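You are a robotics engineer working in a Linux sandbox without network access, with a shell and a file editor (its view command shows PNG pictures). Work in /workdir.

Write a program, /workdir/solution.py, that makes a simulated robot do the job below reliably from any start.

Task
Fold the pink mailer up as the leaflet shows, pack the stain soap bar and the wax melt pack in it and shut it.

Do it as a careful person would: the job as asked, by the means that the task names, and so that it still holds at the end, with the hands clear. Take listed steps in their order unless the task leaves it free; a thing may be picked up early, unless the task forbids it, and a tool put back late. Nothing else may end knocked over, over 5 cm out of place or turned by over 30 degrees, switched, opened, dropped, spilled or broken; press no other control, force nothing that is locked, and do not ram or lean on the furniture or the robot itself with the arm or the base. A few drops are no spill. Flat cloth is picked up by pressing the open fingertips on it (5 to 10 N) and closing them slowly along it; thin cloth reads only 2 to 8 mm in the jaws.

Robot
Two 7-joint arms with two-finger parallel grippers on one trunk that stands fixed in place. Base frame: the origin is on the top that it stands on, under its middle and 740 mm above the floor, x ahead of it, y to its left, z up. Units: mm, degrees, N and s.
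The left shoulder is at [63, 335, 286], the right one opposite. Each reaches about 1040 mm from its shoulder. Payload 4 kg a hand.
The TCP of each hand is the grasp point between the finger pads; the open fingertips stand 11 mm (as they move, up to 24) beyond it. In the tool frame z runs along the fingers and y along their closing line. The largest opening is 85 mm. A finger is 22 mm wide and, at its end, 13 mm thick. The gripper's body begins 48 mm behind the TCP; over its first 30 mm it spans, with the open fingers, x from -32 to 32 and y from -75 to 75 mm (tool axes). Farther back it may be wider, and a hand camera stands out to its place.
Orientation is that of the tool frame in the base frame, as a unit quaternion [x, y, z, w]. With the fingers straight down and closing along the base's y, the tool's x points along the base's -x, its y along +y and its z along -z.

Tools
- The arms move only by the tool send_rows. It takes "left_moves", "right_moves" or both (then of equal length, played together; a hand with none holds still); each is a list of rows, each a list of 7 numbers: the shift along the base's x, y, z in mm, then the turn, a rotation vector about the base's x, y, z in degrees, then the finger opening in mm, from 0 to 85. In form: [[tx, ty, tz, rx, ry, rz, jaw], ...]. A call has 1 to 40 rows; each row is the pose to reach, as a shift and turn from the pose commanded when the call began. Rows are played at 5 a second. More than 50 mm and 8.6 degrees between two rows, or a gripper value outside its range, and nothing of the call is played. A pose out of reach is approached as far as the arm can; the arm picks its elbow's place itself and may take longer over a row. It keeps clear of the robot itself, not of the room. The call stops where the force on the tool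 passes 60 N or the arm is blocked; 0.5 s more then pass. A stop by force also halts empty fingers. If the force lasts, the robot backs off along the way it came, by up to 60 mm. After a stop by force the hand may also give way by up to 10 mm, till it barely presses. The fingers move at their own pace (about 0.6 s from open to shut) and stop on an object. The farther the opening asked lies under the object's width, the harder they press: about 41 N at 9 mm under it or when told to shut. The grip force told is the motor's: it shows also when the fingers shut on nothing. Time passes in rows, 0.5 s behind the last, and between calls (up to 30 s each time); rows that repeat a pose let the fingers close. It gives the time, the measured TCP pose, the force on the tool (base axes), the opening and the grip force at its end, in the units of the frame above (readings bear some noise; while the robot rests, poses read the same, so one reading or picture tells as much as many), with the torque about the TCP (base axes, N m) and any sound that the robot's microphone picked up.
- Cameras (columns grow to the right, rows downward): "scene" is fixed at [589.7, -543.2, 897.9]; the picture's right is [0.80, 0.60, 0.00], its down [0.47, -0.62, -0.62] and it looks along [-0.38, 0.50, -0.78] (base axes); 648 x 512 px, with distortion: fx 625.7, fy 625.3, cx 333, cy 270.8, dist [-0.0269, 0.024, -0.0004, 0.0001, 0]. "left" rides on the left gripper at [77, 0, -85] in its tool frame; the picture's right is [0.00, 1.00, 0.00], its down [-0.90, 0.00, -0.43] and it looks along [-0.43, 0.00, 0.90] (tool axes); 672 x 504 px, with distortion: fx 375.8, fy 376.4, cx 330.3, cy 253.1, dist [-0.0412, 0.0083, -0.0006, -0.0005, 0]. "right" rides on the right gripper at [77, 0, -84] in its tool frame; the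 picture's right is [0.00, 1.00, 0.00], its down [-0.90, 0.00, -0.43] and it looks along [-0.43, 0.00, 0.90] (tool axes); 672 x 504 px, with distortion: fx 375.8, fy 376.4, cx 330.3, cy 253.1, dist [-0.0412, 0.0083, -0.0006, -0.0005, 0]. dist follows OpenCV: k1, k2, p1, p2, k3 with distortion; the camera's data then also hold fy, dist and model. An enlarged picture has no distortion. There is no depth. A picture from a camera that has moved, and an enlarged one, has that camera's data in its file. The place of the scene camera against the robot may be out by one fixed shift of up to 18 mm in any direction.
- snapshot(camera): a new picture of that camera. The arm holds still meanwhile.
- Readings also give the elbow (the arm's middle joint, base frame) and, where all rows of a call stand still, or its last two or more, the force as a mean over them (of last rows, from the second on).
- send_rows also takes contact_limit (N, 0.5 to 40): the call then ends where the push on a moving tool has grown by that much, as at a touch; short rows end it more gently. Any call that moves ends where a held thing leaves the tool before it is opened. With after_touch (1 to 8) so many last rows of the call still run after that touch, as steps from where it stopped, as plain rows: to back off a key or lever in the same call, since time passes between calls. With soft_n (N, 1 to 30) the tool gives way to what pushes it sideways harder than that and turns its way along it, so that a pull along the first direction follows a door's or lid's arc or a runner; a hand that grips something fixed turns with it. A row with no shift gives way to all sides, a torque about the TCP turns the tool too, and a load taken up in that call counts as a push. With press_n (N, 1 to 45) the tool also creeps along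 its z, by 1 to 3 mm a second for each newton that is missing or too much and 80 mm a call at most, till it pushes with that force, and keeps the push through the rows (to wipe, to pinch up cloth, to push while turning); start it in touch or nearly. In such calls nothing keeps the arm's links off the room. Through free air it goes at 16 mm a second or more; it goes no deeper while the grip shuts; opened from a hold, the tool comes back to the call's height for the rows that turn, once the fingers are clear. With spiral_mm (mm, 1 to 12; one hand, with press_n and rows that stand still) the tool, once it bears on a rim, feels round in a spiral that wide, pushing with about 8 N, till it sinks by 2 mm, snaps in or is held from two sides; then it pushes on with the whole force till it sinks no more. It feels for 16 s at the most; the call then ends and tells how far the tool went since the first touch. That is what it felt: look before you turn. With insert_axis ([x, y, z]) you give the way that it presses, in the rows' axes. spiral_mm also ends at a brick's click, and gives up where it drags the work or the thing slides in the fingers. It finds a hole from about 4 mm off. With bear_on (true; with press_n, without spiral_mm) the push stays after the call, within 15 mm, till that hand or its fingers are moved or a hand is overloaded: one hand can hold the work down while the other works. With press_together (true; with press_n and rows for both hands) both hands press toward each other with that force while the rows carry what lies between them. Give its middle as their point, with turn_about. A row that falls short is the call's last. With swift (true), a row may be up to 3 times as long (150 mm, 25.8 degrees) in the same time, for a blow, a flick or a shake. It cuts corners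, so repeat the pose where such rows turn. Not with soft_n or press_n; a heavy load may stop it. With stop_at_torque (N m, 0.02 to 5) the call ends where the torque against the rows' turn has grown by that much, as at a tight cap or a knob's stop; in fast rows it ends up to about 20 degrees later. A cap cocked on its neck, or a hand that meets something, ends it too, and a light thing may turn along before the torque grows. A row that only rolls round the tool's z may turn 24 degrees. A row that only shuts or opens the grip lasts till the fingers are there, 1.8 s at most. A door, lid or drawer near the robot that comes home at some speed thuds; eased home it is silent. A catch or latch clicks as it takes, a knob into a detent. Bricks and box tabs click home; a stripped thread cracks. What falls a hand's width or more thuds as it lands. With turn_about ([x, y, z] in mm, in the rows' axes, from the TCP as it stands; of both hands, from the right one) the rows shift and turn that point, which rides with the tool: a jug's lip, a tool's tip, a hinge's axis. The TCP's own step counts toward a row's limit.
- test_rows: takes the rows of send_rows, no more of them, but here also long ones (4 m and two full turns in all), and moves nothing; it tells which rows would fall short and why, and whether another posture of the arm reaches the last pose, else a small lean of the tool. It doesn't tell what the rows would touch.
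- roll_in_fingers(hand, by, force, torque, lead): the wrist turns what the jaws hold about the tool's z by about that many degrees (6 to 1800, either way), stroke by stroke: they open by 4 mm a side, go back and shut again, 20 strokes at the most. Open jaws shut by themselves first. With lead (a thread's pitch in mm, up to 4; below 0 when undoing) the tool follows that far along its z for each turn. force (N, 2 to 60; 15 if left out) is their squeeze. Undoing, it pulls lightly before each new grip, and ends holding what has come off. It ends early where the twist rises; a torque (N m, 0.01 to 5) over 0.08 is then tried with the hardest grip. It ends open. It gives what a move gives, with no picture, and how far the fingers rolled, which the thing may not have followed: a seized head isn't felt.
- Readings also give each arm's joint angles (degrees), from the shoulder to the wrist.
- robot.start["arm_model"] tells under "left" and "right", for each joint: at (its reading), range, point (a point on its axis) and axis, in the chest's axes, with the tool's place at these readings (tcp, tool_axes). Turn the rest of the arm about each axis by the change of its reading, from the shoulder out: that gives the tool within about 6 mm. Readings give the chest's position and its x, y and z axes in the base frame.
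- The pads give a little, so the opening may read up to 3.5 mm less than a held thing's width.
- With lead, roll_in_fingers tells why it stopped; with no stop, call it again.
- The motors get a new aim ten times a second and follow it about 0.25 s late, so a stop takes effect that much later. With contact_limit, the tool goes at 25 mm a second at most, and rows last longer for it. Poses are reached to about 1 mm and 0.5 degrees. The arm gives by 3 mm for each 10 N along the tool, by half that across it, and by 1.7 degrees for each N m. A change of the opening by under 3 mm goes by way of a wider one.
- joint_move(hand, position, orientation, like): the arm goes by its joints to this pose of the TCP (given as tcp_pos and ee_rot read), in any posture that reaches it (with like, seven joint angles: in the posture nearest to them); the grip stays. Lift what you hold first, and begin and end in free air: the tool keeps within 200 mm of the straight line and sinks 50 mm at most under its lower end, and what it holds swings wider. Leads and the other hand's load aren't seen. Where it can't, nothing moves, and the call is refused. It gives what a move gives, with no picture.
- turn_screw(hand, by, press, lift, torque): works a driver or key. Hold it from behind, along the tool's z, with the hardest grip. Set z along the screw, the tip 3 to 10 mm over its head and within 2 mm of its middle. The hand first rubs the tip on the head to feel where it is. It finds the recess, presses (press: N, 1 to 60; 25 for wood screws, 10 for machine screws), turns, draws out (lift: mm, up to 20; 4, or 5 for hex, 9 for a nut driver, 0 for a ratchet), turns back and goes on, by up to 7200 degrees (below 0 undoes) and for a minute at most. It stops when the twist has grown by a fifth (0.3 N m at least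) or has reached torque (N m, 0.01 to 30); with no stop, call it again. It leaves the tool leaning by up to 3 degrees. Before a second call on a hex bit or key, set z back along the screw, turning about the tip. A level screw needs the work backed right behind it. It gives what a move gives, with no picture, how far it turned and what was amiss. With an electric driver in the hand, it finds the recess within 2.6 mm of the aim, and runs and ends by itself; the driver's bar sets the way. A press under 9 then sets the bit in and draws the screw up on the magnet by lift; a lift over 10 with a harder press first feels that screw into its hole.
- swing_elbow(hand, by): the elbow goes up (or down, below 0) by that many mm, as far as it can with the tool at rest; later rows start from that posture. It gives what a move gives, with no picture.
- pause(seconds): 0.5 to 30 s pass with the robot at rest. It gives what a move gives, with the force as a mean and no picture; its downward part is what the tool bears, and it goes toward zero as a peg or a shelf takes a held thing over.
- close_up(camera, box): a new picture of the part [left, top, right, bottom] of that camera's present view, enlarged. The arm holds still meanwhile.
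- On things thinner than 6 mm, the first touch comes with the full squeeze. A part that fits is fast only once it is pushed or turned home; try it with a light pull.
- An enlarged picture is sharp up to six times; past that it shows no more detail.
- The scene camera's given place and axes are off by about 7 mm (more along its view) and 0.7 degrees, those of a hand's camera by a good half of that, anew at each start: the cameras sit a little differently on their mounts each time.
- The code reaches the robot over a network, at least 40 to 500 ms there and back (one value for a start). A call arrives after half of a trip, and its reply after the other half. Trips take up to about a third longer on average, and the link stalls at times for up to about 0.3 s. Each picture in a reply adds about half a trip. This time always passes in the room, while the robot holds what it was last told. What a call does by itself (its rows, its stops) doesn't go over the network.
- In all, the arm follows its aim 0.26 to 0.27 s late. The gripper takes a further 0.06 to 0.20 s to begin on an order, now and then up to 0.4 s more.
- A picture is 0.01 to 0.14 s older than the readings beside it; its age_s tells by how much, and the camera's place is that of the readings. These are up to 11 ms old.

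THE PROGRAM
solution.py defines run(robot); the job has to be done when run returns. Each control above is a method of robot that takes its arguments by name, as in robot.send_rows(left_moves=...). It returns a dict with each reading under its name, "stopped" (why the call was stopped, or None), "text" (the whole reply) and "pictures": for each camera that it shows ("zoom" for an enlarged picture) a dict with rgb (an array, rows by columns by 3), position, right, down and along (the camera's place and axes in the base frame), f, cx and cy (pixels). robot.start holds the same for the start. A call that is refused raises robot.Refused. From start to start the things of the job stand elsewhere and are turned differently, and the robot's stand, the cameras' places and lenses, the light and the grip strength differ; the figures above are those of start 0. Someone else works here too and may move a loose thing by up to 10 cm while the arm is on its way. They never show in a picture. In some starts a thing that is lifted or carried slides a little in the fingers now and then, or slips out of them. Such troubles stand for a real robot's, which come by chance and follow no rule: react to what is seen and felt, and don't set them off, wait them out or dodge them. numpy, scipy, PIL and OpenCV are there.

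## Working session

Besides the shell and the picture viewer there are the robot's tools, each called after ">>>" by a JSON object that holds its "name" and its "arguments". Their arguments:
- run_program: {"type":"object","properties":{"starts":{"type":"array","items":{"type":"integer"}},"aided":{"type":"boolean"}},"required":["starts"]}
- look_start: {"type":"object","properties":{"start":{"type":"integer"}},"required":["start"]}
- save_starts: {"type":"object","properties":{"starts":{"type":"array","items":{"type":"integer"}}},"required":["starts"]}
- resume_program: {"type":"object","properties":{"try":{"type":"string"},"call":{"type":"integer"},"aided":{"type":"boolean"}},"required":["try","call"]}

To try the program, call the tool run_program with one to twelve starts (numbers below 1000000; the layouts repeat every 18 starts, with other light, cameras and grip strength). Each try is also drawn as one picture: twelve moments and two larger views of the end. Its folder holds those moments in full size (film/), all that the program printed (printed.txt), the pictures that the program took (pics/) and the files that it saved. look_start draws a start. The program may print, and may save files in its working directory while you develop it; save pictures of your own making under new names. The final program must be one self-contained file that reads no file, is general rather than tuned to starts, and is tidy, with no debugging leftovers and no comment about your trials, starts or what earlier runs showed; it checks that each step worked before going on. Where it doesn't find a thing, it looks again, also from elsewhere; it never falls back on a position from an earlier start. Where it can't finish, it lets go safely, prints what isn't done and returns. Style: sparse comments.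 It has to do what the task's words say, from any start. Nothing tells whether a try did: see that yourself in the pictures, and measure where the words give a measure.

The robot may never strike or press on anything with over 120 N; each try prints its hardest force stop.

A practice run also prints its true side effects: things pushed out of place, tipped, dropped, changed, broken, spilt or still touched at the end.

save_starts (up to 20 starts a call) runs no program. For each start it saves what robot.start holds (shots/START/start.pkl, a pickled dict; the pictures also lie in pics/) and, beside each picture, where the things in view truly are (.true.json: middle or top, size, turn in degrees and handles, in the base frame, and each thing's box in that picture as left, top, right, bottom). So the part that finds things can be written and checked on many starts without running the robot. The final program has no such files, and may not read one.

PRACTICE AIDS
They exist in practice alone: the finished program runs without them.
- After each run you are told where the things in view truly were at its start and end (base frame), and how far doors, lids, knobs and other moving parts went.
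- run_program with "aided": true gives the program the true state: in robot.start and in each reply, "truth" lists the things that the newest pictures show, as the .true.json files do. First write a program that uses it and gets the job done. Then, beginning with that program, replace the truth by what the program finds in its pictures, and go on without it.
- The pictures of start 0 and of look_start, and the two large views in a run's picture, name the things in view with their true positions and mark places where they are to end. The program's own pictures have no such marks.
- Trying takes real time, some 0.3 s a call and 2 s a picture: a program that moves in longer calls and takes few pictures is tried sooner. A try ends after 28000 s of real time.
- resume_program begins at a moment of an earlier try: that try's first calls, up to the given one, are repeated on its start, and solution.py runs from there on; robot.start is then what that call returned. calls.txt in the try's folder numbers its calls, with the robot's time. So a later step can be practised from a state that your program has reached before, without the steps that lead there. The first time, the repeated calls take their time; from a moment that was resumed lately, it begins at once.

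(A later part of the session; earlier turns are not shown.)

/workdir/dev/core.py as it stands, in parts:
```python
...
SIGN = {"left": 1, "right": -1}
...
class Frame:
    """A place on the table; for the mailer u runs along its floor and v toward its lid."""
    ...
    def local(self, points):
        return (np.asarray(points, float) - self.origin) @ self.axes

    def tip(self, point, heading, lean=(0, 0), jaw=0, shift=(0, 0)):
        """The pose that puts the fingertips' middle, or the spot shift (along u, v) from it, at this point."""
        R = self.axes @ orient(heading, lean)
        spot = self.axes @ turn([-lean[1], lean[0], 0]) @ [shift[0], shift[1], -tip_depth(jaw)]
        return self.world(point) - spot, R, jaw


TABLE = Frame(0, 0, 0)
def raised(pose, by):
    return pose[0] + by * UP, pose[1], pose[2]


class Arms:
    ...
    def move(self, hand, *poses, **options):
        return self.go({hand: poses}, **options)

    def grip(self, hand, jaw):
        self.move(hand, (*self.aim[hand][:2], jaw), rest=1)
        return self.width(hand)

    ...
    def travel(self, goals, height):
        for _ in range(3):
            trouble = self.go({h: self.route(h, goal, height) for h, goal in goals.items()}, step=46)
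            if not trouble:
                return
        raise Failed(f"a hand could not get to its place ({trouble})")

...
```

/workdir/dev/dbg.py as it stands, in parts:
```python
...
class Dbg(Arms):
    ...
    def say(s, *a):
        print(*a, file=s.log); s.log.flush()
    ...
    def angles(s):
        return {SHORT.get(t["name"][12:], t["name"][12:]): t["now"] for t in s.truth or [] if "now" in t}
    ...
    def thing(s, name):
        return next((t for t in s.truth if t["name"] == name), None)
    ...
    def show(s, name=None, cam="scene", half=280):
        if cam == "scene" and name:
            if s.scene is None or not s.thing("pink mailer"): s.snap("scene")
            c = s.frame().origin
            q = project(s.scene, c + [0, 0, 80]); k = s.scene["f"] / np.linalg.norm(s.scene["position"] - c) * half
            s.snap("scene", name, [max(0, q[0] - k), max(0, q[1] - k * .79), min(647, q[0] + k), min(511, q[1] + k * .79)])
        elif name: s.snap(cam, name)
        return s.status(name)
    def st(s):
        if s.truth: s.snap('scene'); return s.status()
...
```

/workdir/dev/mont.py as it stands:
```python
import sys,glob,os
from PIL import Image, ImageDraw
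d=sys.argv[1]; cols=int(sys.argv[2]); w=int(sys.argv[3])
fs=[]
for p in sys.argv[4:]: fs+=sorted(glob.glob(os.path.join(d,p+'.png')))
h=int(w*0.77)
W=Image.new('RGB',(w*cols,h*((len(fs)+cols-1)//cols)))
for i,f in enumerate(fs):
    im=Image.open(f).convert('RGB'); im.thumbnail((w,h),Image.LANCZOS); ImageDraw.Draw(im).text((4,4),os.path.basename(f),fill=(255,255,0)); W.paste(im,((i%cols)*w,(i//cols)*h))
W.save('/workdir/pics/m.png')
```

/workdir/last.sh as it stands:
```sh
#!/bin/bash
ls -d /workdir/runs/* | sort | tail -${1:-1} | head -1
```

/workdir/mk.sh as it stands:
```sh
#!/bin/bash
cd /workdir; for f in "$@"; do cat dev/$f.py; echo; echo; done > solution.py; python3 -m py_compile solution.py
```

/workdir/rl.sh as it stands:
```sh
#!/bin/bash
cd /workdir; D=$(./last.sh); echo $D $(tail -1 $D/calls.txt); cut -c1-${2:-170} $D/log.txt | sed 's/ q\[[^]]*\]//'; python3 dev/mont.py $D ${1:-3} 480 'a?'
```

```bash
cd /workdir; ./rl.sh 2 170 | tail -50; ls runs/051_start10; cat dev/e10.py dev/e12.py dev/e14.py
```

```text
#19 t327 l tip[40,6,19] e[-0.5,0.7,0.8] F[0.1,0.4,-0.3] w0.0 
#20 t329 l tip[40,5,6] e[-0.5,-0.2,12.2] F[5.6,2.1,30.6] w0.0 
  ==  #21 B=89 F=85 L=6 lfe=92 rbe=90 rfe=90 ri=88 ro=90 rt=92 [283.2, -4.4] 90.0 tilt 0
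#22 t333 r tip[-247,0,13] e[-0.5,0.4,-0.6] F[-0.1,0.1,-0.5] w0.0 
#23 t335 r tip[-246,0,0] e[0.7,0.6,2.0] F[1.3,1.3,8.9] w0.0 
#24 t336 r tip[-240,1,0] e[-6.7,0.5,2.2] F[-17.1,0.4,9.8] w0.0 
#25 t338 r tip[-202,1,55] e[-0.7,0.3,0.1] F[-2.4,-1.3,1.6] w0.0 li=54 lt=13 lo=2
#26 t340 r tip[-243,0,14] e[-0.1,-0.1,-0.5] F[0.5,0.3,0.5] w0.0 li=24 lt=0 lo=0
#27 t343 r tip[-174,0,26] e[-0.5,0.1,0.2] F[-2.6,-0.3,1.4] w0.0 li=94 lt=12
#28 t345 r tip[-226,0,90] e[-0.4,0.2,0.0] F[0.1,0.3,0.5] w0.0 li=46 lt=1
#29 t349 r tip[-182,0,11] e[-0.3,0.2,-0.7] F[-0.0,0.2,0.6] w70.1 
#30 t351 r tip[-168,0,6] e[-0.5,0.2,0.3] F[-0.1,0.7,2.0] w3.2 li=83 lt=6
#31 t355 r tip[-98,0,75] e[-0.4,0.4,-0.4] F[-2.4,-1.9,1.3] w3.2 li=3 lt=-3 lo=90
  ==  #32 B=89 F=85 lbe=92 lfe=92 li=3 lo=90 lt=-3 rbe=90 rfe=90 ri=88 ro=90 rt=92 [283.2, -4.6] 89.7 tilt 0
#33 t357 r tip[-98,0,76] e[-0.0,0.9,0.1] F[-2.4,-0.6,0.8] w10.4 li=14 lo=87
#34 t359 r tip[-97,-1,70] e[0.1,0.4,4.7] F[-2.0,0.2,12.9] w10.4 li=12 lt=-1
#35 t360 r tip[-98,-1,69] e[-0.4,0.4,4.3] F[-4.1,-0.5,13.0] w3.3 li=-0 lo=90 lw=-2
#36 t364 r tip[-166,0,7] e[-4.2,1.2,0.4] F[-11.0,-2.8,2.4] w3.4 li=47 lt=42 lo=2 B=88 L=8
  ==  #37 B=88 F=85 L=8 lbe=92 lfe=92 li=47 lt=42 rbe=90 rfe=90 ri=88 ro=90 rt=92 [283.8, -4.6] 89.2 tilt 0
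#38 t367 r tip[-164,-1,7] e[-5.8,0.9,0.8] F[-9.0,-0.5,4.1] w3.4 lt=73 lo=-0 lw=0
  ==  #39 B=88 F=85 lbe=92 lfe=92 li=46 lt=73 rbe=90 rfe=90 ri=88 ro=90 rt=92 [283.8, -4.6] 89.2 tilt 0
#40 t369 r tip[-165,-1,7] e[-3.2,1.1,0.2] F[-5.8,0.0,0.7] w3.4 li=32 lt=58
#41 t370 l tip[37,5,24] e[-0.1,-0.2,0.1] F[0.2,0.7,0.3] w0.0 li=36 lt=53
#42 t372 l tip[92,0,82] e[0.2,0.5,-0.4] F[-0.4,-1.2,-0.9] w0.0 lt=51
#43 t374 l tip[91,-1,69] e[-0.9,-0.1,11.4] F[3.7,2.2,29.7] w0.0 li=38
  ==  #44 L=7 lbe=92 lfe=92 li=38 lt=50 rbe=90 rfe=90 ri=88 ro=90 rt=92 [282.3, -1.0] 90.0 tilt 0
#45 t379 r tip[-100,0,70] e[-2.7,0.2,1.3] F[-8.1,-0.5,3.7] w3.2 li=-20 lt=24 rt=94 lo=86
  ==  #46 L=7 lbe=92 lfe=92 li=-20 lo=86 lt=24 rbe=90 rfe=90 ri=87 ro=90 rt=94 [282.0, -1.0] 90.0 tilt 0
#47 t381 r tip[-99,0,71] e[-1.6,0.7,1.2] F[-4.9,-0.0,3.0] w25.3 li=-1 lt=35 lo=75
#48 t383 r tip[-111,0,145] e[-0.8,0.8,0.2] F[0.8,-0.1,-0.4] w35.2 li=5 lt=37
  ==  #49 B=88 F=85 L=7 li=5 lt=37 rbe=90 rfe=90 ri=86 ro=90 rt=94 [282.0, -1.0] 90.0 tilt 0
#50 t386 r tip[-212,-2,61] e[0.0,-0.2,0.8] F[0.7,-0.4,0.0] w55.1 lo=40
#51 t390 r tip[-79,-1,71] e[-0.3,1.2,-0.2] F[0.6,-0.1,0.5] w55.1 lt=49 li=22 lo=89
  ==  #52 L=7 lbe=92 lfe=92 li=22 lo=89 lt=49 rbe=90 rfe=90 ri=86 ro=90 rt=94 [282.3, -1.0] 89.7 tilt 0
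#53 t394 r tip[-84,0,13] e[-0.2,0.5,0.4] F[-0.5,1.6,2.5] w32.9 li=61 lt=95 lbe=90 lfe=89
  ==  #54 B=88 F=85 lbe=90 lfe=89 li=60 lo=89 lt=95 rbe=90 rfe=90 ri=86 ro=90 rt=94 [282.2, -1.0] 89.7 tilt 0
#55 t397 r tip[-95,0,13] e[-1.9,0.5,1.1] F[-5.4,1.9,6.6] w9.6 li=108 lt=72
  ==  #56 B=88 lbe=90 lfe=90 li=108 lo=90 lt=72 rbe=90 rfe=90 ri=86 ro=90 rt=94 [282.2, -1.1] 89.7 tilt 0
#57 t398 r tip[-94,0,12] e[0.4,0.3,-0.6] F[-0.3,0.7,0.0] w25.7 li=105 lt=74
#58 t400 r tip[-94,-1,85] e[0.2,-0.2,-0.1] F[-0.2,-0.8,0.7] w25.7 L=5
  ==  #59 L=5 lbe=90 lfe=90 li=104 lo=90 lt=75 rbe=90 rfe=90 ri=86 ro=90 rt=94 [282.3, -1.0] 89.7 tilt 0
#60 t402 r tip[-95,0,82] e[-0.1,-0.0,-0.2] F[0.0,0.0,-0.5] w0.0 
   SOUND 61 heard: click, click
#61 t404 r tip[-93,0,70] e[1.9,0.2,11.5] F[0.5,2.8,29.2] w0.0 lt=94 li=87
    ['heard: click, click']
  ==  #62 L=5 lbe=90 lfe=90 li=87 lo=90 lt=94 rbe=90 rfe=90 ri=86 ro=90 rt=94 [282.3, -1.0] 89.7 tilt 0
  == a0 #63 L=5 lbe=90 lfe=90 li=87 lo=90 lt=94 rbe=90 rfe=90 ri=86 ro=90 rt=94 [282.3, -1.0] 89.7 tilt 0
#64 t407 r tip[-100,-25,112] e[0.5,0.7,0.2] F[-0.1,0.3,0.1] w0.0 
#65 t409 l tip[97,-22,112] e[-0.7,0.2,0.3] F[-0.2,0.2,-0.6] w0.0 
  == a1 #66 lbe=90 lfe=90 li=86 lo=90 lt=93 rbe=90 rfe=90 ri=86 ro=90 rt=93 [285.0, -0.7] 88.9 tilt 0
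a0.pkl
a0.png
a1.pkl
a1.png
calls.txt
film
film.png
log.txt
pics
printed.txt
solution.py
def run(robot):
    g = Dbg(robot)
    F = g.status()
    hold = F.tip([-28, 20, 3], 180, (-10, 12))
    g.travel({"right": raised(hold, 12)}, 200)
    g.bear("right", hold, 38)
    lift_edge(g, "left", lambda d, z: F.tip([30, -59 - d, z], -90, (0, 0), 0, (0, 11)), 62, 8, [(12, 10, 1), (25, 10, 3), (45, 8, 6), (65, 4, 10), (90, 0, 15), (100, 0, 14)], 150)
    g.show("a0")
    if g.angles()["F"] < 60: return
    g.move("left", F.tip([30, -110, 70], -90))
    g.travel({"right": TABLE.tip([400, -400, 200], 0)}, 150)
    F = g.status()
    g.travel({"left": F.tip([30, -80, 32], 0, (0, 0), 80)}, 100)
    g.grip("left", 0)
    F = g.show("a1")
    carry(g, "left", F, Frame(240, 0, -90), -90 - F.yaw)
    F = g.show("a2")
    g.grip("left", 85)
    hold = F.tip([-190, 10, 3], 180, (0, 12))
    g.travel({"left": raised(hold, 12)}, 120)
    F = g.status()
    g.bear("left", hold, 25)
    F = g.show("a3")
def run(robot):
    g = Dbg(robot); g.snap("scene")
    F = g.status()
    g.move("left", raised(g.aim["left"], 4.5))
    G = Frame(375, 50, 90)
    carry(g, "left", F, G, G.yaw - F.yaw)
    F = g.status()
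    hold = F.tip([-55, 95, 3], 90, (-12, 22))
    g.travel({"right": raised(hold, 12)}, 120)
    g.bear("right", hold, 22)
    p, R, jaw = g.aim["left"]
    crease = F.world([30, -59, 1.5]); arm = p - crease
    def at(a, r=118):
        T = turn(F.axes[:, 0] * -np.interp(a, [95, 150], [0, 32]))
        return F.world([30, 59 - r * cos(a), 1.5 + r * sin(a)]) + T @ arm, T @ R, jaw
    g.move("left", *[at(a) for a in range(8, 81, 8)], at(87, 116), at(93, 113))
    g.show("a0")
    g.move("right", (hold[0] - 40 * hold[1][:, 2], hold[1], 0))
    g.travel({"right": F.tip([-260, 60, 140], 120)}, 60)
    g.move("left", *[at(a, 113) for a in range(100, 121, 5)])
    g.move("left", *[at(a, 113) for a in range(125, 141, 5)])
    g.show("a1")
    g.move("left", *[at(a, 113) for a in range(145, 151, 5)])
    g.show("a2")
    g.move("left", *[at(a, 113) for a in range(142, 93, -8)], at(86, 116), at(78))
    g.show("a3")
    g.move("left", *[at(a) for a in range(72, -1, -8)])
    F = g.show("a4")
    G = Frame(265, 0, 90)
    carry(g, "left", F, G, G.yaw - F.yaw)
    g.grip("left", 85)
    g.move("left", raised(g.aim["left"], 60))
    g.show("a5")
def run(robot):
    g = Dbg(robot); g.snap("scene")
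    F = Frame(378.8, 53.4, 90.3)
    G = Frame(283, 0, 90)
    carry(g, "left", F, G, G.yaw - F.yaw)
    F = g.status()
    hold = F.tip([-182, 0, 3], -90, (-10, 0))
    g.travel({"right": raised(hold, 12)}, 120)
    g.bear("right", hold, 38)
    g.grip("left", 85)
    g.move("left", raised(g.aim["left"], 60))
    F = g.status()
    P = lambda u, v, z, lean=0: F.tip([u, v, z], 180, (0, lean))
    g.travel({"left": P(65, 185, 235)}, 270)
    g.move("left", P(65, 185, 185))
    g.show("a0")
    g.move("left", P(55, 120, 195), P(40, 59, 200, 5), P(20, -15, 180, 18))
    g.status()
    g.move("left", P(20, -15, 110, 20))
    g.status()
    g.move("left", P(20, 12, 45, 20), step=15)
    g.status()
    g.move("left", P(20, 20, 24, 20), step=8)
    g.show("a1")
    g.move("left", P(20, 12, 45, 20), P(20, -15, 110, 20), P(20, 0, 180, 18), P(20, 70, 200, 10), P(40, 100, 225, 0), P(40, 100, 260, 0))
    F = g.show("a2")
    Q = lambda v, z: F.tip([-45, v, z], -90, (0, 0), 0, (0, 11))
    g.travel({"left": Q(-125, 20)}, 280)
    g.move("left", Q(-107, 22), Q(-88, 38), Q(-62, 46), step=12)
    g.status()
    g.move("left", *[Q(-59 - 50 * cos(a), 3 + 50 * sin(a)) for a in (105, 120, 135, 150, 160)], step=12)
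    g.show("a3")
    g.move("left", *[Q(-59 - 50 * cos(a), 3 + 50 * sin(a)) for a in (135, 110, 85)], Q(-75, 90))
    g.show("a4")
```

View /workdir/pics/m.png

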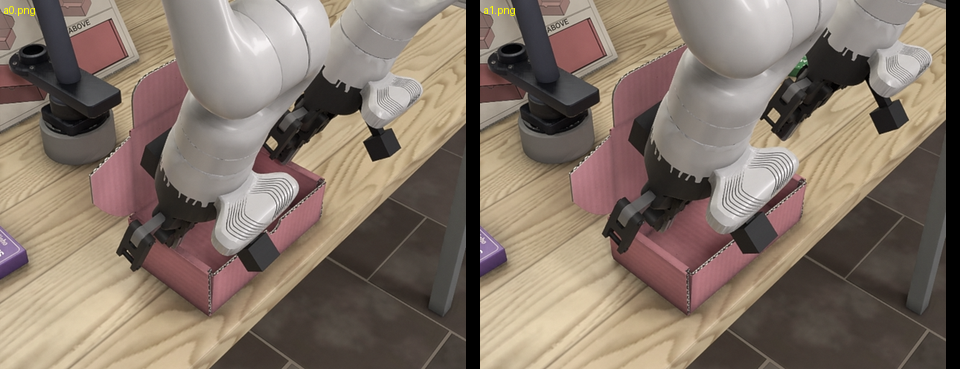

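View /workdir/pics/lf.png

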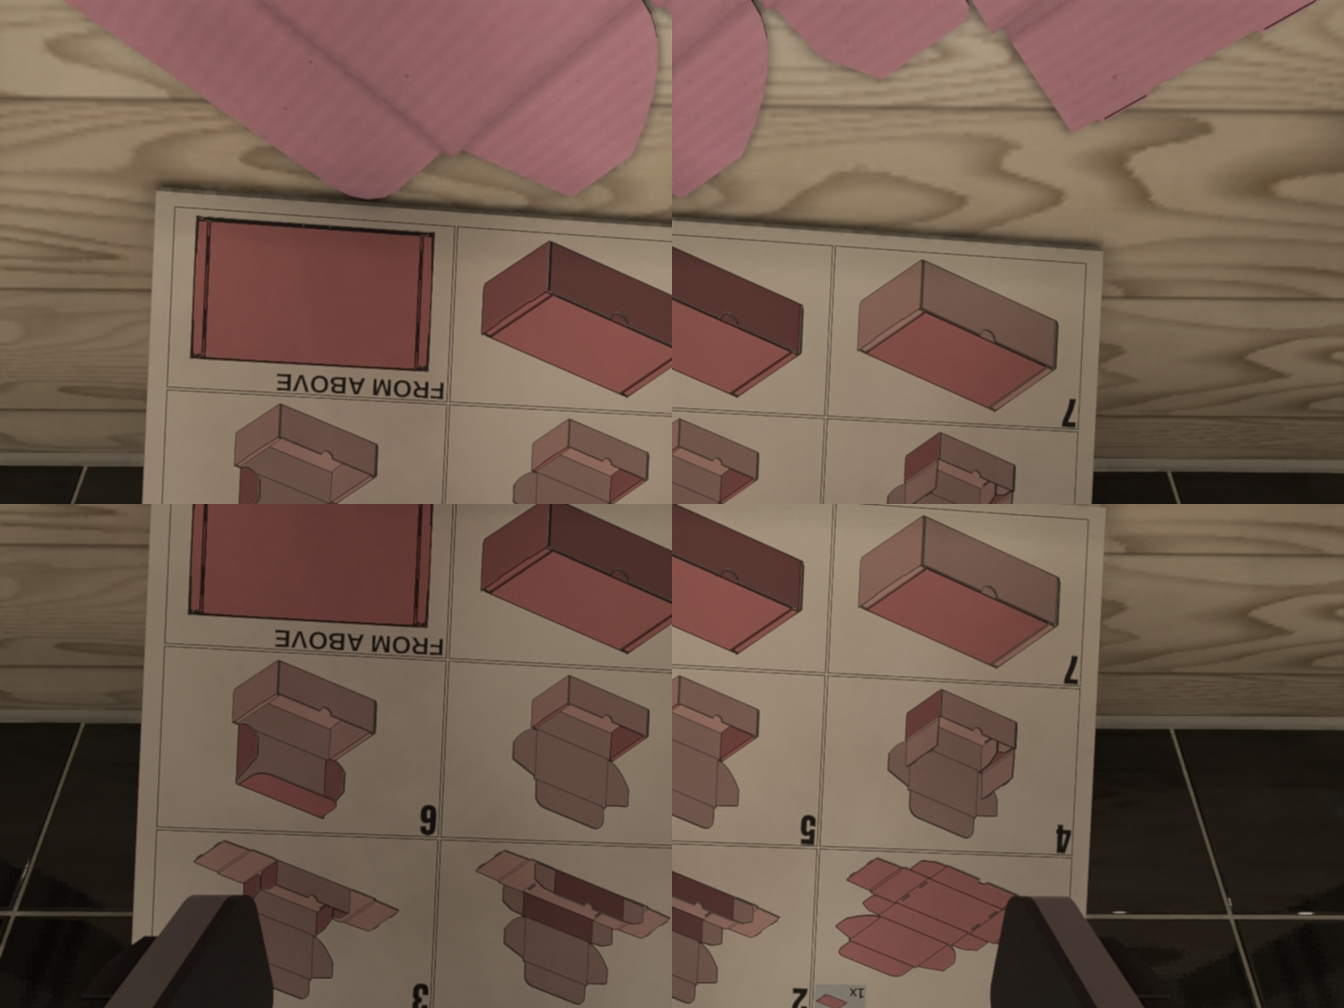

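```bash
cd /workdir
python3 - <<'E'
import json,glob,pickle,numpy as np
for s in range(18):
    T={}
    for f in glob.glob(f'shots/{s}/**/*.true.json',recursive=True):
        d=json.load(open(f))
        for t in (d if isinstance(d,list) else d.get('things',d)):
            T[t['name']]=t
    if s==10:
        for k,v in T.items():
            if 'pink mailer ' not in k or 'lid' in k or 'tuck' in k: print(v)
    f=lambda n:(np.round(T[n]['centre'][:2]).astype(int).tolist(),round(T[n]['yaw'])) if n in T else None
    print(s,f('pink mailer'),f('stain soap bar'),f('wax melt pack'),[k for k in T if 'mailer' not in k and k not in('stain soap bar','wax melt pack')])
E
```

```text
0 ([222, -108], 119) ([91, 199], 8) ([199, -401], 131) []
1 ([183, -58], -138) ([220, -491], 170) ([11, 214], -128) ['leaflet']
2 ([246, 224], 102) ([81, 579], 163) ([122, -31], -111) []
3 ([207, 242], 71) ([213, 535], 166) ([90, -93], -126) []
4 ([209, 98], 72) ([224, 435], 175) ([269, -300], -173) []
5 ([212, 4], 62) ([188, 330], 162) ([214, -266], 76) []
6 ([258, -431], -47) ([497, -502], 24) ([120, -111], 130) ['leaflet']
7 ([45, 167], -93) ([143, -221], -158) ([239, 470], -9) ['leaflet', 'pen pot']
8 ([192, 155], 69) ([170, 616], 94) ([290, -133], 52) []
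9 ([229, 4], 75) ([178, 354], -17) ([69, -220], -32) []
{'name': 'pink mailer', 'centre': [214.0, 93.0, 2.0], 'size': [196.0, 118.0, 3.0], 'yaw': 112.0, 'tilt': 0, 'foot_top_z': [0.0, 3.0]}
{'name': 'stain soap bar', 'centre': [166.0, 394.0, 10.0], 'size': [85.0, 50.0, 19.0], 'yaw': -157.0, 'tilt': 0, 'foot_top_z': [0.0, 19.0]}
{'name': 'wax melt pack', 'centre': [89.0, -202.0, 10.0], 'size': [90.0, 50.0, 20.0], 'yaw': -3.0, 'tilt': 0, 'foot_top_z': [0.0, 20.0]}
{'name': 'pink mailer left lid wing', 'centre': [90.0, -77.0, 2.0], 'handles': [[87.0, -103.0, 2.0]], 'moves': 'turns', 'axis': [-0.92, -0.38, 0.0], 'pivot': [83.0, -55.0, 2.0], 'now': 0.0, 'shut_open': [90.0, 0.0]}
10 ([214, 93], 112) ([166, 394], -157) ([89, -202], -3) []
11 ([505, 193], 56) ([678, 457], 158) ([310, -65], 175) ['leaflet']
12 ([192, -179], 73) ([110, 158], 162) ([33, -548], 13) []
13 ([203, -50], 117) ([173, 252], -160) ([187, -324], -180) []
14 ([385, 150], 6) ([656, 527], 117) ([176, -29], 12) ['leaflet']
15 ([216, -235], 76) ([263, 157], 77) ([119, -629], -144) ['pen pot']
16 ([221, 38], 129) ([181, 335], -14) ([267, -240], -178) []
17 ([56, -164], -89) ([229, -372], 148) ([190, 110], 89) ['leaflet']
```

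View /workdir/pics/maps.png

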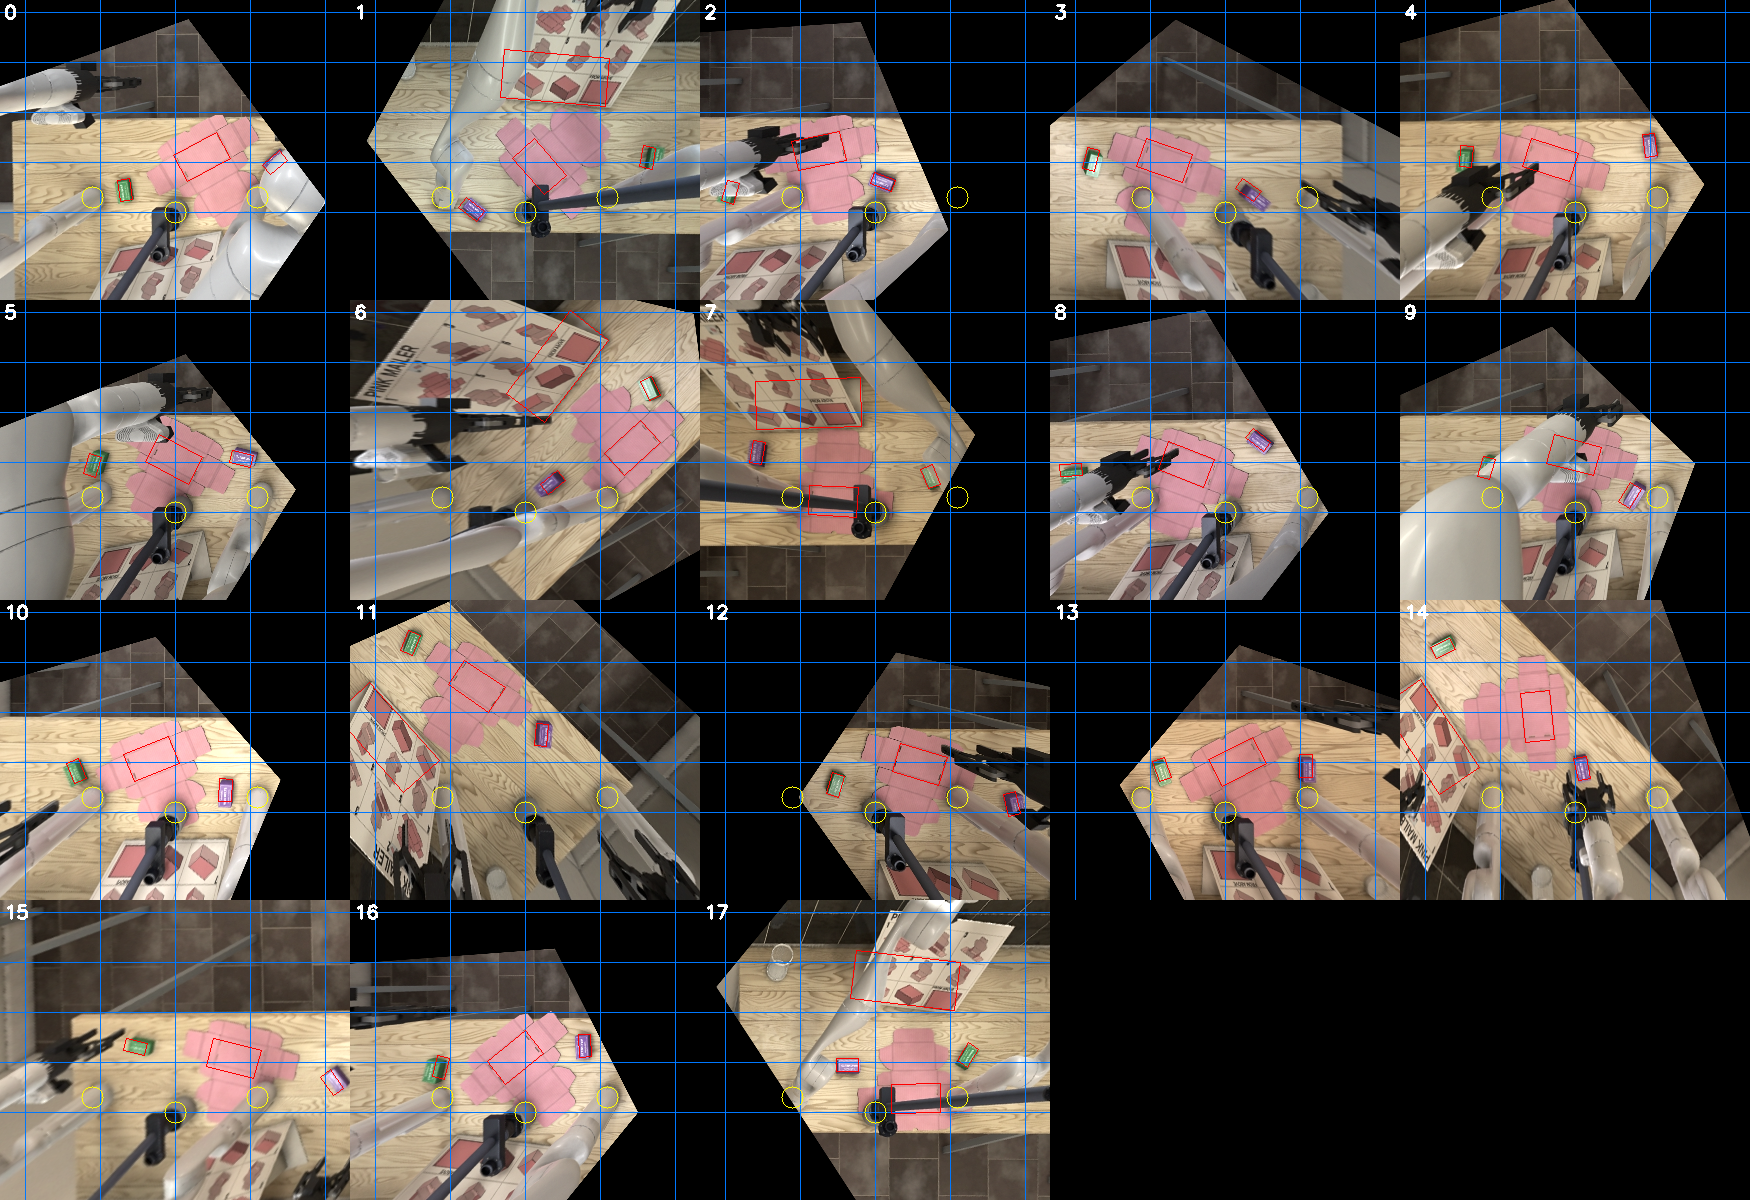

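```bash
cd /workdir; cat > dev/e28.py <<'E'
def pack(g, F, h, name, heading, lean, u, place_lean):
    t = g.thing(name); G = Frame(*t["centre"][:2], heading)
    grasp = G.tip([0, 0, 9], 0, (lean, 0), 50)
    wide = (*grasp[:2], 78)
    g.travel({h: raised(wide, 40)}, 130)
    g.move(h, wide, step=15)
    g.grip(h, 0)
    over = F.tip([u, 4, 110], -90, (0, -place_lean), 50)
    g.move(h, raised(g.aim[h], 100), carrying=True)
    g.travel({h: (*over[:2], 0)}, 130)
    g.move(h, (*F.tip([u, 4, 30], -90, (0, -place_lean), 50)[:2], 0))
    g.move(h, (*F.tip([u, 4, 13], -90, (0, -place_lean), 50)[:2], 0), step=6)
    g.grip(h, 58)
    g.move(h, raised(g.aim[h], 110))
    g.st(); t = g.thing(name)
    if t: g.say(name, F.local(t["centre"]).round(), t["yaw"], t["tilt"])

def run(robot):
    g = Dbg(robot); F = g.st()
    g.travel({"right": TABLE.tip([330, -300, 150], 0)}, 150)
    F = g.st()
    pack(g, F, "left", "stain soap bar", 23, 25, 37, 20)
    F = g.st()
    pack(g, F, "left", "wax melt pack", -3, 18, -33, 18)
    g.show("a0", "left")
    g.travel({"left": TABLE.tip([330, 300, 150], 0)}, 150)
    g.show("a1")
E
./mk.sh core dbg ops e28
```

```text
(no output)
```

>>> {"name": "resume_program", "arguments": {"try": "051_start10", "call": 233, "aided": true}}

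```text
start 10: the program ran to its end; ended at 456 s after 27 calls; force stops 4, the hardest at 78 N; side effects: none; picture: runs/052_start10/film.png
truly, at the start (base frame, mm): pink mailer middle [214.0, 93.0, 2.0], turned 112.0 degrees; stain soap bar middle [166.0, 394.0, 10.0], turned -157.0 degrees; pink mailer inside top [210.0, 92.0, 3.0], turned 112.0 degrees; wax melt pack middle [89.0, -202.0, 10.0], turned -3.0 degrees; pink mailer left front ear middle [343.0, 15.0, 2.0], turned to -0.0 degrees (shut 90.0, open 0.0); pink mailer front wall middle [298.0, 128.0, 2.0], turned to 0.0 degrees (shut 90.0, open 0.0); pink mailer left outer wall middle [264.0, -27.0, 2.0], turned to -0.0 degrees (shut 90.0, open 0.0); pink mailer left wall top middle [277.0, -59.0, 2.0], turned to 0.0 degrees (shut 90.0, open 0.0); pink mailer left inner wall middle [290.0, -91.0, 2.0], turned to 0.0 degrees (shut 90.0, open 0.0); pink mailer left back ear middle [178.0, -53.0, 2.0], turned to 0.0 degrees (shut 90.0, open 0.0); pink mailer right front ear middle [250.0, 239.0, 2.0], turned to -0.0 degrees (shut 90.0, open 0.0); pink mailer back wall middle [130.0, 59.0, 2.0], turned to -0.0 degrees (shut 90.0, open 0.0); pink mailer right outer wall middle [165.0, 213.0, 2.0], turned to -0.0 degrees (shut 90.0, open 0.0); pink mailer right wall top middle [151.0, 246.0, 2.0], turned to 0.0 degrees (shut 90.0, open 0.0); pink mailer left lid wing middle [90.0, -77.0, 2.0], turned to 0.0 degrees (shut 90.0, open 0.0)
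truly, at the end (base frame, mm): pink mailer middle [322.0, -19.0, 61.0], turned 168.0 degrees; stain soap bar middle [278.0, 81.0, 10.0], turned -179.0 degrees; wax melt pack middle [82.0, -208.0, 10.0], turned -10.0 degrees; pink mailer tuck flap middle [280.0, -211.0, 32.0], turned to 34.8 degrees (shut 90.0, open 0.0); pink mailer left lid wing middle [404.0, -159.0, 7.0], turned to -1.4 degrees (shut 90.0, open 0.0); pink mailer lid middle [297.0, -135.0, 8.0], turned to 5.9 degrees (shut 90.0, open 0.0); pink mailer front wall middle [316.0, -51.0, 119.0], turned to 91.2 degrees (shut 90.0, open 0.0); pink mailer left front ear middle [408.0, -69.0, 92.0], turned to 91.8 degrees (shut 90.0, open 0.0); pink mailer left back ear middle [408.0, -67.0, 28.0], turned to 91.8 degrees (shut 90.0, open 0.0); pink mailer right lid wing middle [189.0, -112.0, 9.0], turned to 1.1 degrees (shut 90.0, open 0.0); pink mailer right wall top middle [216.0, -60.0, 60.0], turned to 91.2 degrees (shut 90.0, open 0.0); pink mailer left inner wall middle [496.0, -87.0, 59.0], turned to 48.8 degrees (shut 90.0, open 0.0); pink mailer left outer wall middle [449.0, -48.0, 60.0], turned to 1.9 degrees (shut 90.0, open 0.0); pink mailer back wall middle [315.0, -49.0, 2.0], turned to 91.2 degrees (shut 90.0, open 0.0); pink mailer left wall top middle [483.0, -57.0, 60.0], turned to 8.3 degrees (shut 90.0, open 0.0); pink mailer right inner wall middle [226.0, -30.0, 61.0], turned to 88.2 degrees (shut 90.0, open 0.0)
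truly, parts that move: pink mailer left front ear turns from 90 (shut) to 0 (open) degrees: -0 at the start, -0 to 172 on the way, 91.8 at the end; pink mailer front wall turns from 90 (shut) to 0 (open) degrees: 0 at the start, 0 to 91.2 on the way, 91.2 at the end; pink mailer left outer wall turns from 90 (shut) to 0 (open) degrees: -0 at the start, -9.8 to 40 on the way, 1.9 at the end; pink mailer left wall top turns from 90 (shut) to 0 (open) degrees: 0 at the start, -1.1 to 23.2 on the way, 8.3 at the end; pink mailer left inner wall turns from 90 (shut) to 0 (open) degrees: 0 at the start, 0 to 93.9 on the way, 48.8 at the end; pink mailer left back ear turns from 90 (shut) to 0 (open) degrees: 0 at the start, 0 to 172 on the way, 91.8 at the end; pink mailer right front ear turns from 90 (shut) to 0 (open) degrees: -0 at the start, -0 to 90 on the way, 89.5 at the end; pink mailer back wall turns from 90 (shut) to 0 (open) degrees: -0 at the start, -0 to 91.2 on the way, 91.2 at the end
```

```bash
cd /workdir; ./rl.sh 2 170
```

```text
/workdir/runs/052_start10 260 456.1 s close_up
  ==  #1 F=85 L=6 lfe=92 li=49 lo=3 lt=8 rfe=90 ri=88 ro=90 rt=91 [282.0, 44.0] 91.1 tilt 0
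#2 t410 r tip[-345,-42,150] e[-0.7,-0.1,-0.0] F[0.6,-0.0,-0.2] w0.0 L=6 rt=91 F=85 rfe=90 ri=88 ro=90 rbe=90 B=89 lfe=92 lbe=92
  ==  #3 B=89 F=85 L=6 lfe=92 rbe=90 rfe=90 ri=88 ro=90 rt=91 [282.0, 43.8] 91.1 tilt 0
#4 t413 l tip[354,107,55] e[0.5,0.2,-0.2] F[0.5,-0.7,0.9] w77.8 li=49 lt=8 lo=3
#5 t415 l tip[353,107,16] e[0.2,0.1,0.4] F[-1.0,0.4,-0.6] w77.8 
#6 t417 l tip[352,109,10] e[0.2,-0.2,0.6] F[-0.0,0.0,0.0] w49.9 
#7 t418 l tip[353,108,109] e[1.3,-0.9,0.0] F[-0.6,0.6,-0.4] w49.9 
#8 t421 l tip[163,22,110] e[-0.1,-0.5,0.2] F[0.1,-0.1,-0.2] w49.9 
#9 t423 l tip[164,22,30] e[0.6,0.0,-0.0] F[-1.0,0.3,-0.2] w49.9 
#10 t424 l tip[165,22,13] e[0.4,-1.2,0.2] F[-0.3,-0.4,-1.9] w49.9 
#11 t426 l tip[169,22,15] e[0.5,-1.2,0.3] F[0.1,-0.1,-0.1] w58.5 
#12 t427 l tip[169,22,126] e[0.6,-0.6,1.0] F[0.2,0.1,-0.4] w58.5 
  ==  #13 L=7 lbe=92 li=49 lt=8 rbe=90 rfe=90 ri=88 ro=90 rt=91 [318.8, -84.7] 96.2 tilt 0
stain soap bar [37.  3. 10.] -179.0 0
  ==  #14 L=7 lbe=92 li=49 lt=8 rbe=90 rfe=90 ri=88 ro=90 rt=91 [318.8, -84.7] 96.2 tilt 0
#15 t432 l tip[65,105,58] e[-0.6,0.9,1.4] F[-0.0,-2.2,5.1] w80.7 L=18 B=86 T=42
#16 t433 l tip[66,116,24] e[-0.9,2.9,8.1] F[0.3,-0.9,14.1] w79.5 L=6 T=63
#17 t439 l tip[67,113,23] e[-0.7,0.4,8.2] F[-0.1,-5.2,16.5] w73.4 
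#18 t440 l tip[62,149,37] e[-0.9,2.0,-68.6] F[-0.5,-0.7,1.9] w7.3 T=35
    ['stopped in row 3 (left hand): the held thing left the tool; the commanded pose is now the measured one']
#19 t443 l tip[-17,77,105] e[0.2,-2.8,-1.9] F[0.2,0.4,-0.3] w0.0 
#20 t445 l tip[-68,53,94] e[-8.1,8.6,66.6] F[0.5,-0.6,5.2] w0.0 F=91 B=91
    ['stopped in row 4 (left hand): the force on the tool passed its limit at 78 N (the readings are from after the stop); the commanded pose is now the measured one']
#21 t448 l tip[-71,49,93] e[-9.0,8.6,83.2] F[2.0,1.1,6.0] w0.0 
    ['stopped in row 9 (left hand): the force on the tool passed its limit at 64 N (the readings are from after the stop); the commanded pose is now the measured one']
#22 t450 l tip[-85,70,98] e[0.2,-0.4,0.1] F[-0.0,0.1,0.7] w58.6 
#23 t452 l tip[-83,69,207] e[1.9,-1.1,-1.1] F[0.8,-0.1,-0.6] w58.6 
  ==  #24 B=91 F=91 L=6 T=35 lbe=92 lfe=92 rfe=90 ri=88 ro=90 rt=91 [322.2, -19.0] 126.0 tilt 91
wax melt pack [-97. 249.  10.] -10.0 0
  == a0 #25 B=91 F=91 L=6 T=35 lbe=92 lfe=92 rfe=90 ri=88 ro=90 rt=91 [322.2, -19.0] 126.0 tilt 91
#26 t456 l tip[197,-238,149] e[0.9,-0.6,-1.3] F[0.0,0.9,0.5] w0.0 
  == a1 #27 B=91 F=91 L=6 T=35 lbe=92 lfe=92 li=49 lt=8 rt=91 [327.5, -8.5] 140.0 tilt 91
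```

View /workdir/pics/m.png

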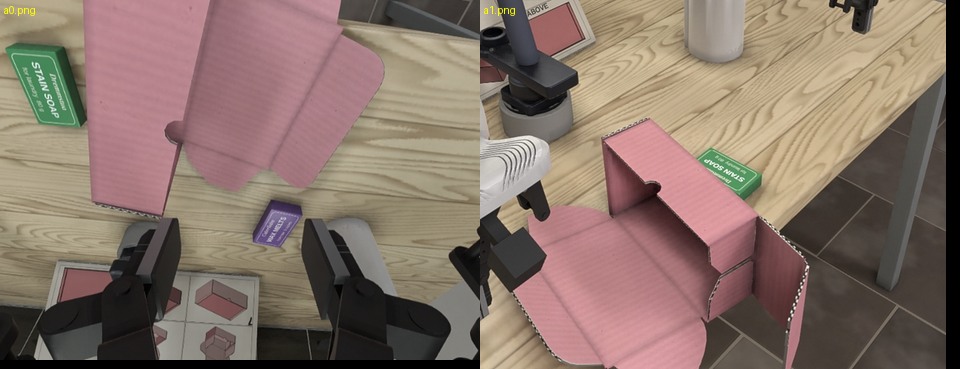

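View /workdir/runs/052_start10/film.png

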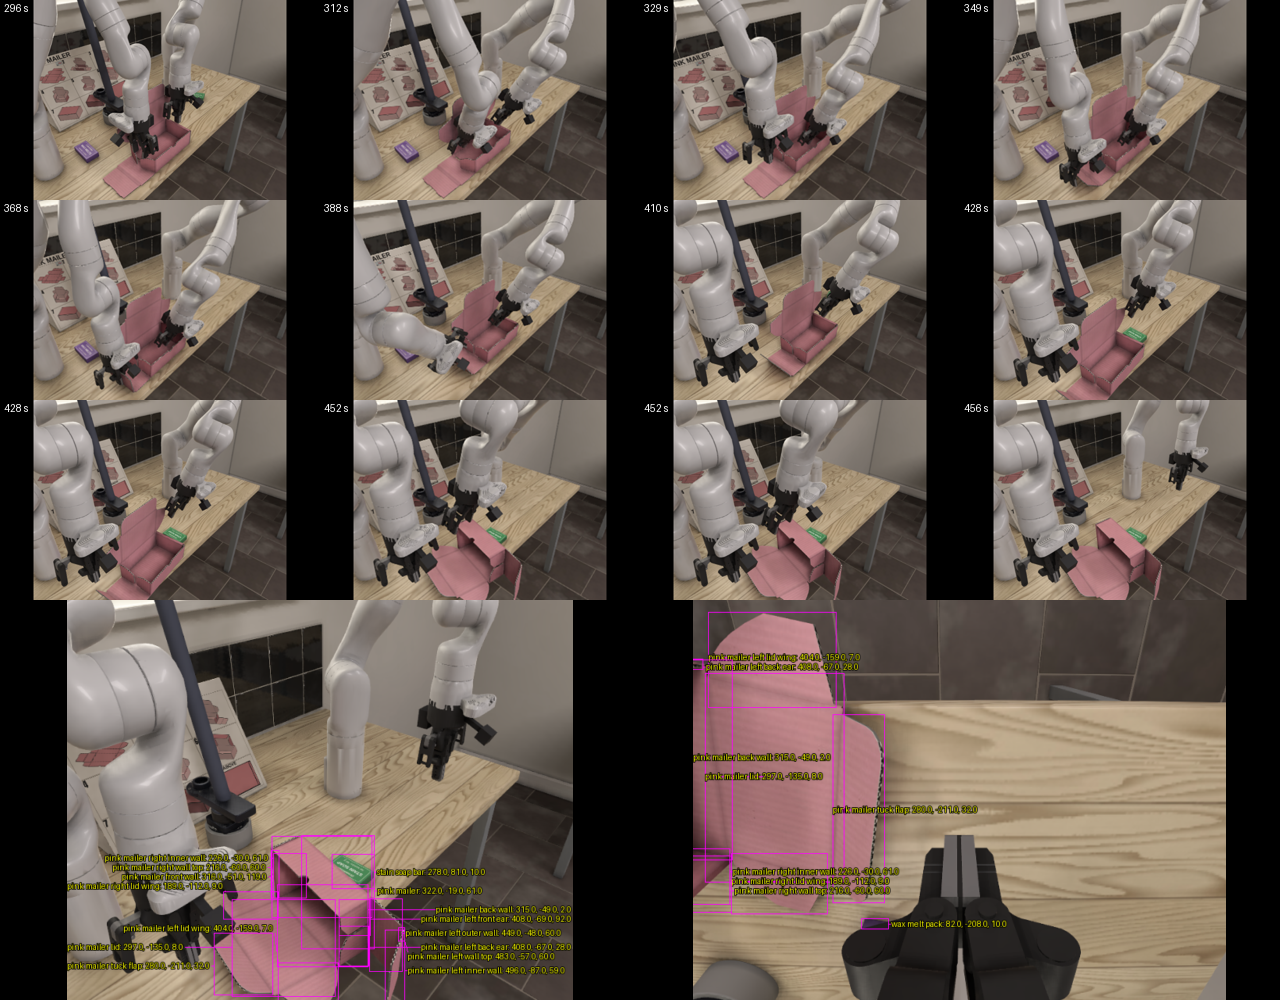

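```bash
cd /workdir; ls runs/052_start10/film runs/052_start10/pics | head -60; sed -n 160,240p runs/052_start10/calls.txt | cut -c1-80 | awk '{printf "%s | ", $0} END {print ""}'; echo; sed -n 160,240p runs/051_start10/calls.txt | cut -c1-80 | awk '{printf "%s | ", $0} END {print ""}'
```

```text
runs/052_start10/film:
00_296s.png
01_312s.png
02_329s.png
03_349s.png
04_368s.png
05_388s.png
06_410s.png
07_428s.png
08_428s.png
09_452s.png
10_452s.png
11_456s.png

runs/052_start10/pics:
285_zoom.json
285_zoom.png
286_scene.json
286_scene.png
288_scene.json
288_scene.png
298_scene.json
298_scene.png
299_scene.json
299_scene.png
310_scene.json
310_scene.png
311_left.json
311_left.png
313_zoom.json
313_zoom.png
160 290.4 s send_rows | 161 290.7 s snapshot | 162 292.4 s send_rows | 163 292.7 s snapshot | 164 294.4 s send_rows | 165 294.6 s snapshot | 166 295.8 s send_rows | 167 296.0 s snapshot | 168 296.4 s snapshot | 169 297.7 s send_rows | 170 299.5 s send_rows | 171 301.9 s send_rows | 172 302.2 s snapshot | 173 304.1 s send_rows | 174 304.3 s snapshot | 175 309.0 s send_rows | 176 312.4 s send_rows | 177 312.6 s snapshot | 178 315.2 s send_rows | 179 315.5 s snapshot | 180 319.8 s send_rows | 181 320.0 s snapshot | 182 322.6 s send_rows | 183 322.8 s snapshot | 184 324.3 s send_rows | 185 325.5 s send_rows | 186 327.1 s send_rows | 187 329.2 s send_rows | 188 329.5 s snapshot | 189 333.4 s send_rows | 190 334.8 s send_rows | 191 336.2 s send_rows | 192 338.3 s send_rows | 193 339.9 s send_rows | 194 343.1 s send_rows | 195 345.0 s send_rows | 196 348.8 s send_rows | 197 351.3 s send_rows | 198 353.8 s send_rows | 199 354.1 s snapshot | 200 355.8 s send_rows | 201 357.2 s send_rows | 202 358.8 s send_rows | 203 363.1 s send_rows | 204 363.4 s snapshot | 205 365.9 s send_rows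 | 206 366.1 s snapshot | 207 368.0 s send_rows | 208 369.2 s send_rows | 209 370.9 s send_rows | 210 373.1 s send_rows | 211 373.4 s snapshot | 212 377.5 s send_rows | 213 377.8 s snapshot | 214 379.3 s send_rows | 215 381.0 s send_rows | 216 381.3 s snapshot | 217 384.1 s send_rows | 218 387.6 s send_rows | 219 387.9 s snapshot | 220 391.8 s send_rows | 221 392.0 s snapshot | 222 394.9 s send_rows | 223 395.2 s snapshot | 224 396.5 s send_rows | 225 397.9 s send_rows | 226 398.1 s snapshot | 227 400.1 s send_rows | 228 402.4 s send_rows | 229 402.7 s snapshot | 230 403.1 s close_up | 231 405.2 s send_rows | 232 406.9 s send_rows | 233 407.3 s close_up | 234 407.7 s snapshot | 235 409.8 s send_rows | 236 410.1 s snapshot | 237 413.2 s send_rows | 238 414.6 s send_rows | 239 416.7 s send_rows | 240 418.3 s send_rows | 

160 290.4 s send_rows | 161 290.7 s snapshot | 162 292.4 s send_rows | 163 292.7 s snapshot | 164 294.4 s send_rows | 165 294.6 s snapshot | 166 295.8 s send_rows | 167 296.0 s snapshot | 168 296.4 s snapshot | 169 297.7 s send_rows | 170 299.5 s send_rows | 171 301.9 s send_rows | 172 302.2 s snapshot | 173 304.1 s send_rows | 174 304.3 s snapshot | 175 309.0 s send_rows | 176 312.4 s send_rows | 177 312.6 s snapshot | 178 315.2 s send_rows | 179 315.5 s snapshot | 180 319.8 s send_rows | 181 320.0 s snapshot | 182 322.6 s send_rows | 183 322.8 s snapshot | 184 324.3 s send_rows | 185 325.5 s send_rows | 186 327.1 s send_rows | 187 329.2 s send_rows | 188 329.5 s snapshot | 189 333.4 s send_rows | 190 334.8 s send_rows | 191 336.2 s send_rows | 192 338.3 s send_rows | 193 339.9 s send_rows | 194 343.1 s send_rows | 195 345.0 s send_rows | 196 348.8 s send_rows | 197 351.4 s send_rows | 198 355.0 s send_rows | 199 355.3 s snapshot | 200 357.2 s send_rows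 | 201 358.6 s send_rows | 202 360.1 s send_rows | 203 364.3 s send_rows | 204 364.6 s snapshot | 205 367.1 s send_rows | 206 367.3 s snapshot | 207 369.1 s send_rows | 208 370.3 s send_rows | 209 372.0 s send_rows | 210 374.2 s send_rows | 211 374.5 s snapshot | 212 378.6 s send_rows | 213 378.9 s snapshot | 214 381.2 s send_rows | 215 382.8 s send_rows | 216 383.1 s snapshot | 217 386.0 s send_rows | 218 389.6 s send_rows | 219 389.8 s snapshot | 220 393.7 s send_rows | 221 394.0 s snapshot | 222 396.9 s send_rows | 223 397.1 s snapshot | 224 398.5 s send_rows | 225 399.9 s send_rows | 226 400.1 s snapshot | 227 402.0 s send_rows | 228 404.4 s send_rows | 229 404.6 s snapshot | 230 405.0 s close_up | 231 407.1 s send_rows | 232 408.9 s send_rows | 233 409.2 s close_up | 
```

```bash
cd /workdir
python3 - <<'E'
s=open('/workdir/dev/e28.py').read()
s=s.replace('''    g.travel({h: raised(wide, 40)}, 130)
''','''    side = F.tip([250 * SIGN[h], -30, 100], -90, (0, -place_lean), 50)
    g.travel({h: (*side[:2], 78)}, 110)
    g.travel({h: raised(wide, 40)}, 90)
''').replace('''    g.move(h, raised(g.aim[h], 100), carrying=True)
    g.travel({h: (*over[:2], 0)}, 130)
''','''    g.move(h, raised(g.aim[h], 40), carrying=True)
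    g.travel({h: (*side[:2], 0)}, 70)
    g.move(h, (*over[:2], 0))
''').replace('''    g.move(h, raised(g.aim[h], 110))
''','''    g.move(h, raised(g.aim[h], 100), side)
''')
s=s[:s.index('def run')]+'''def run(robot):
    g = Dbg(robot); F = g.st()
    if g.angles().get("lo", 90) < 80: return
    pack(g, F, "left", "stain soap bar", 23, 25, 37, 20)
    F = g.st()
    pack(g, F, "right", "wax melt pack", -3, 33, -33, 24)
    g.show("a1")
'''
open('/workdir/dev/e28.py','w').write(s)
E
./mk.sh core dbg ops e28
```

```text
(no output)
```

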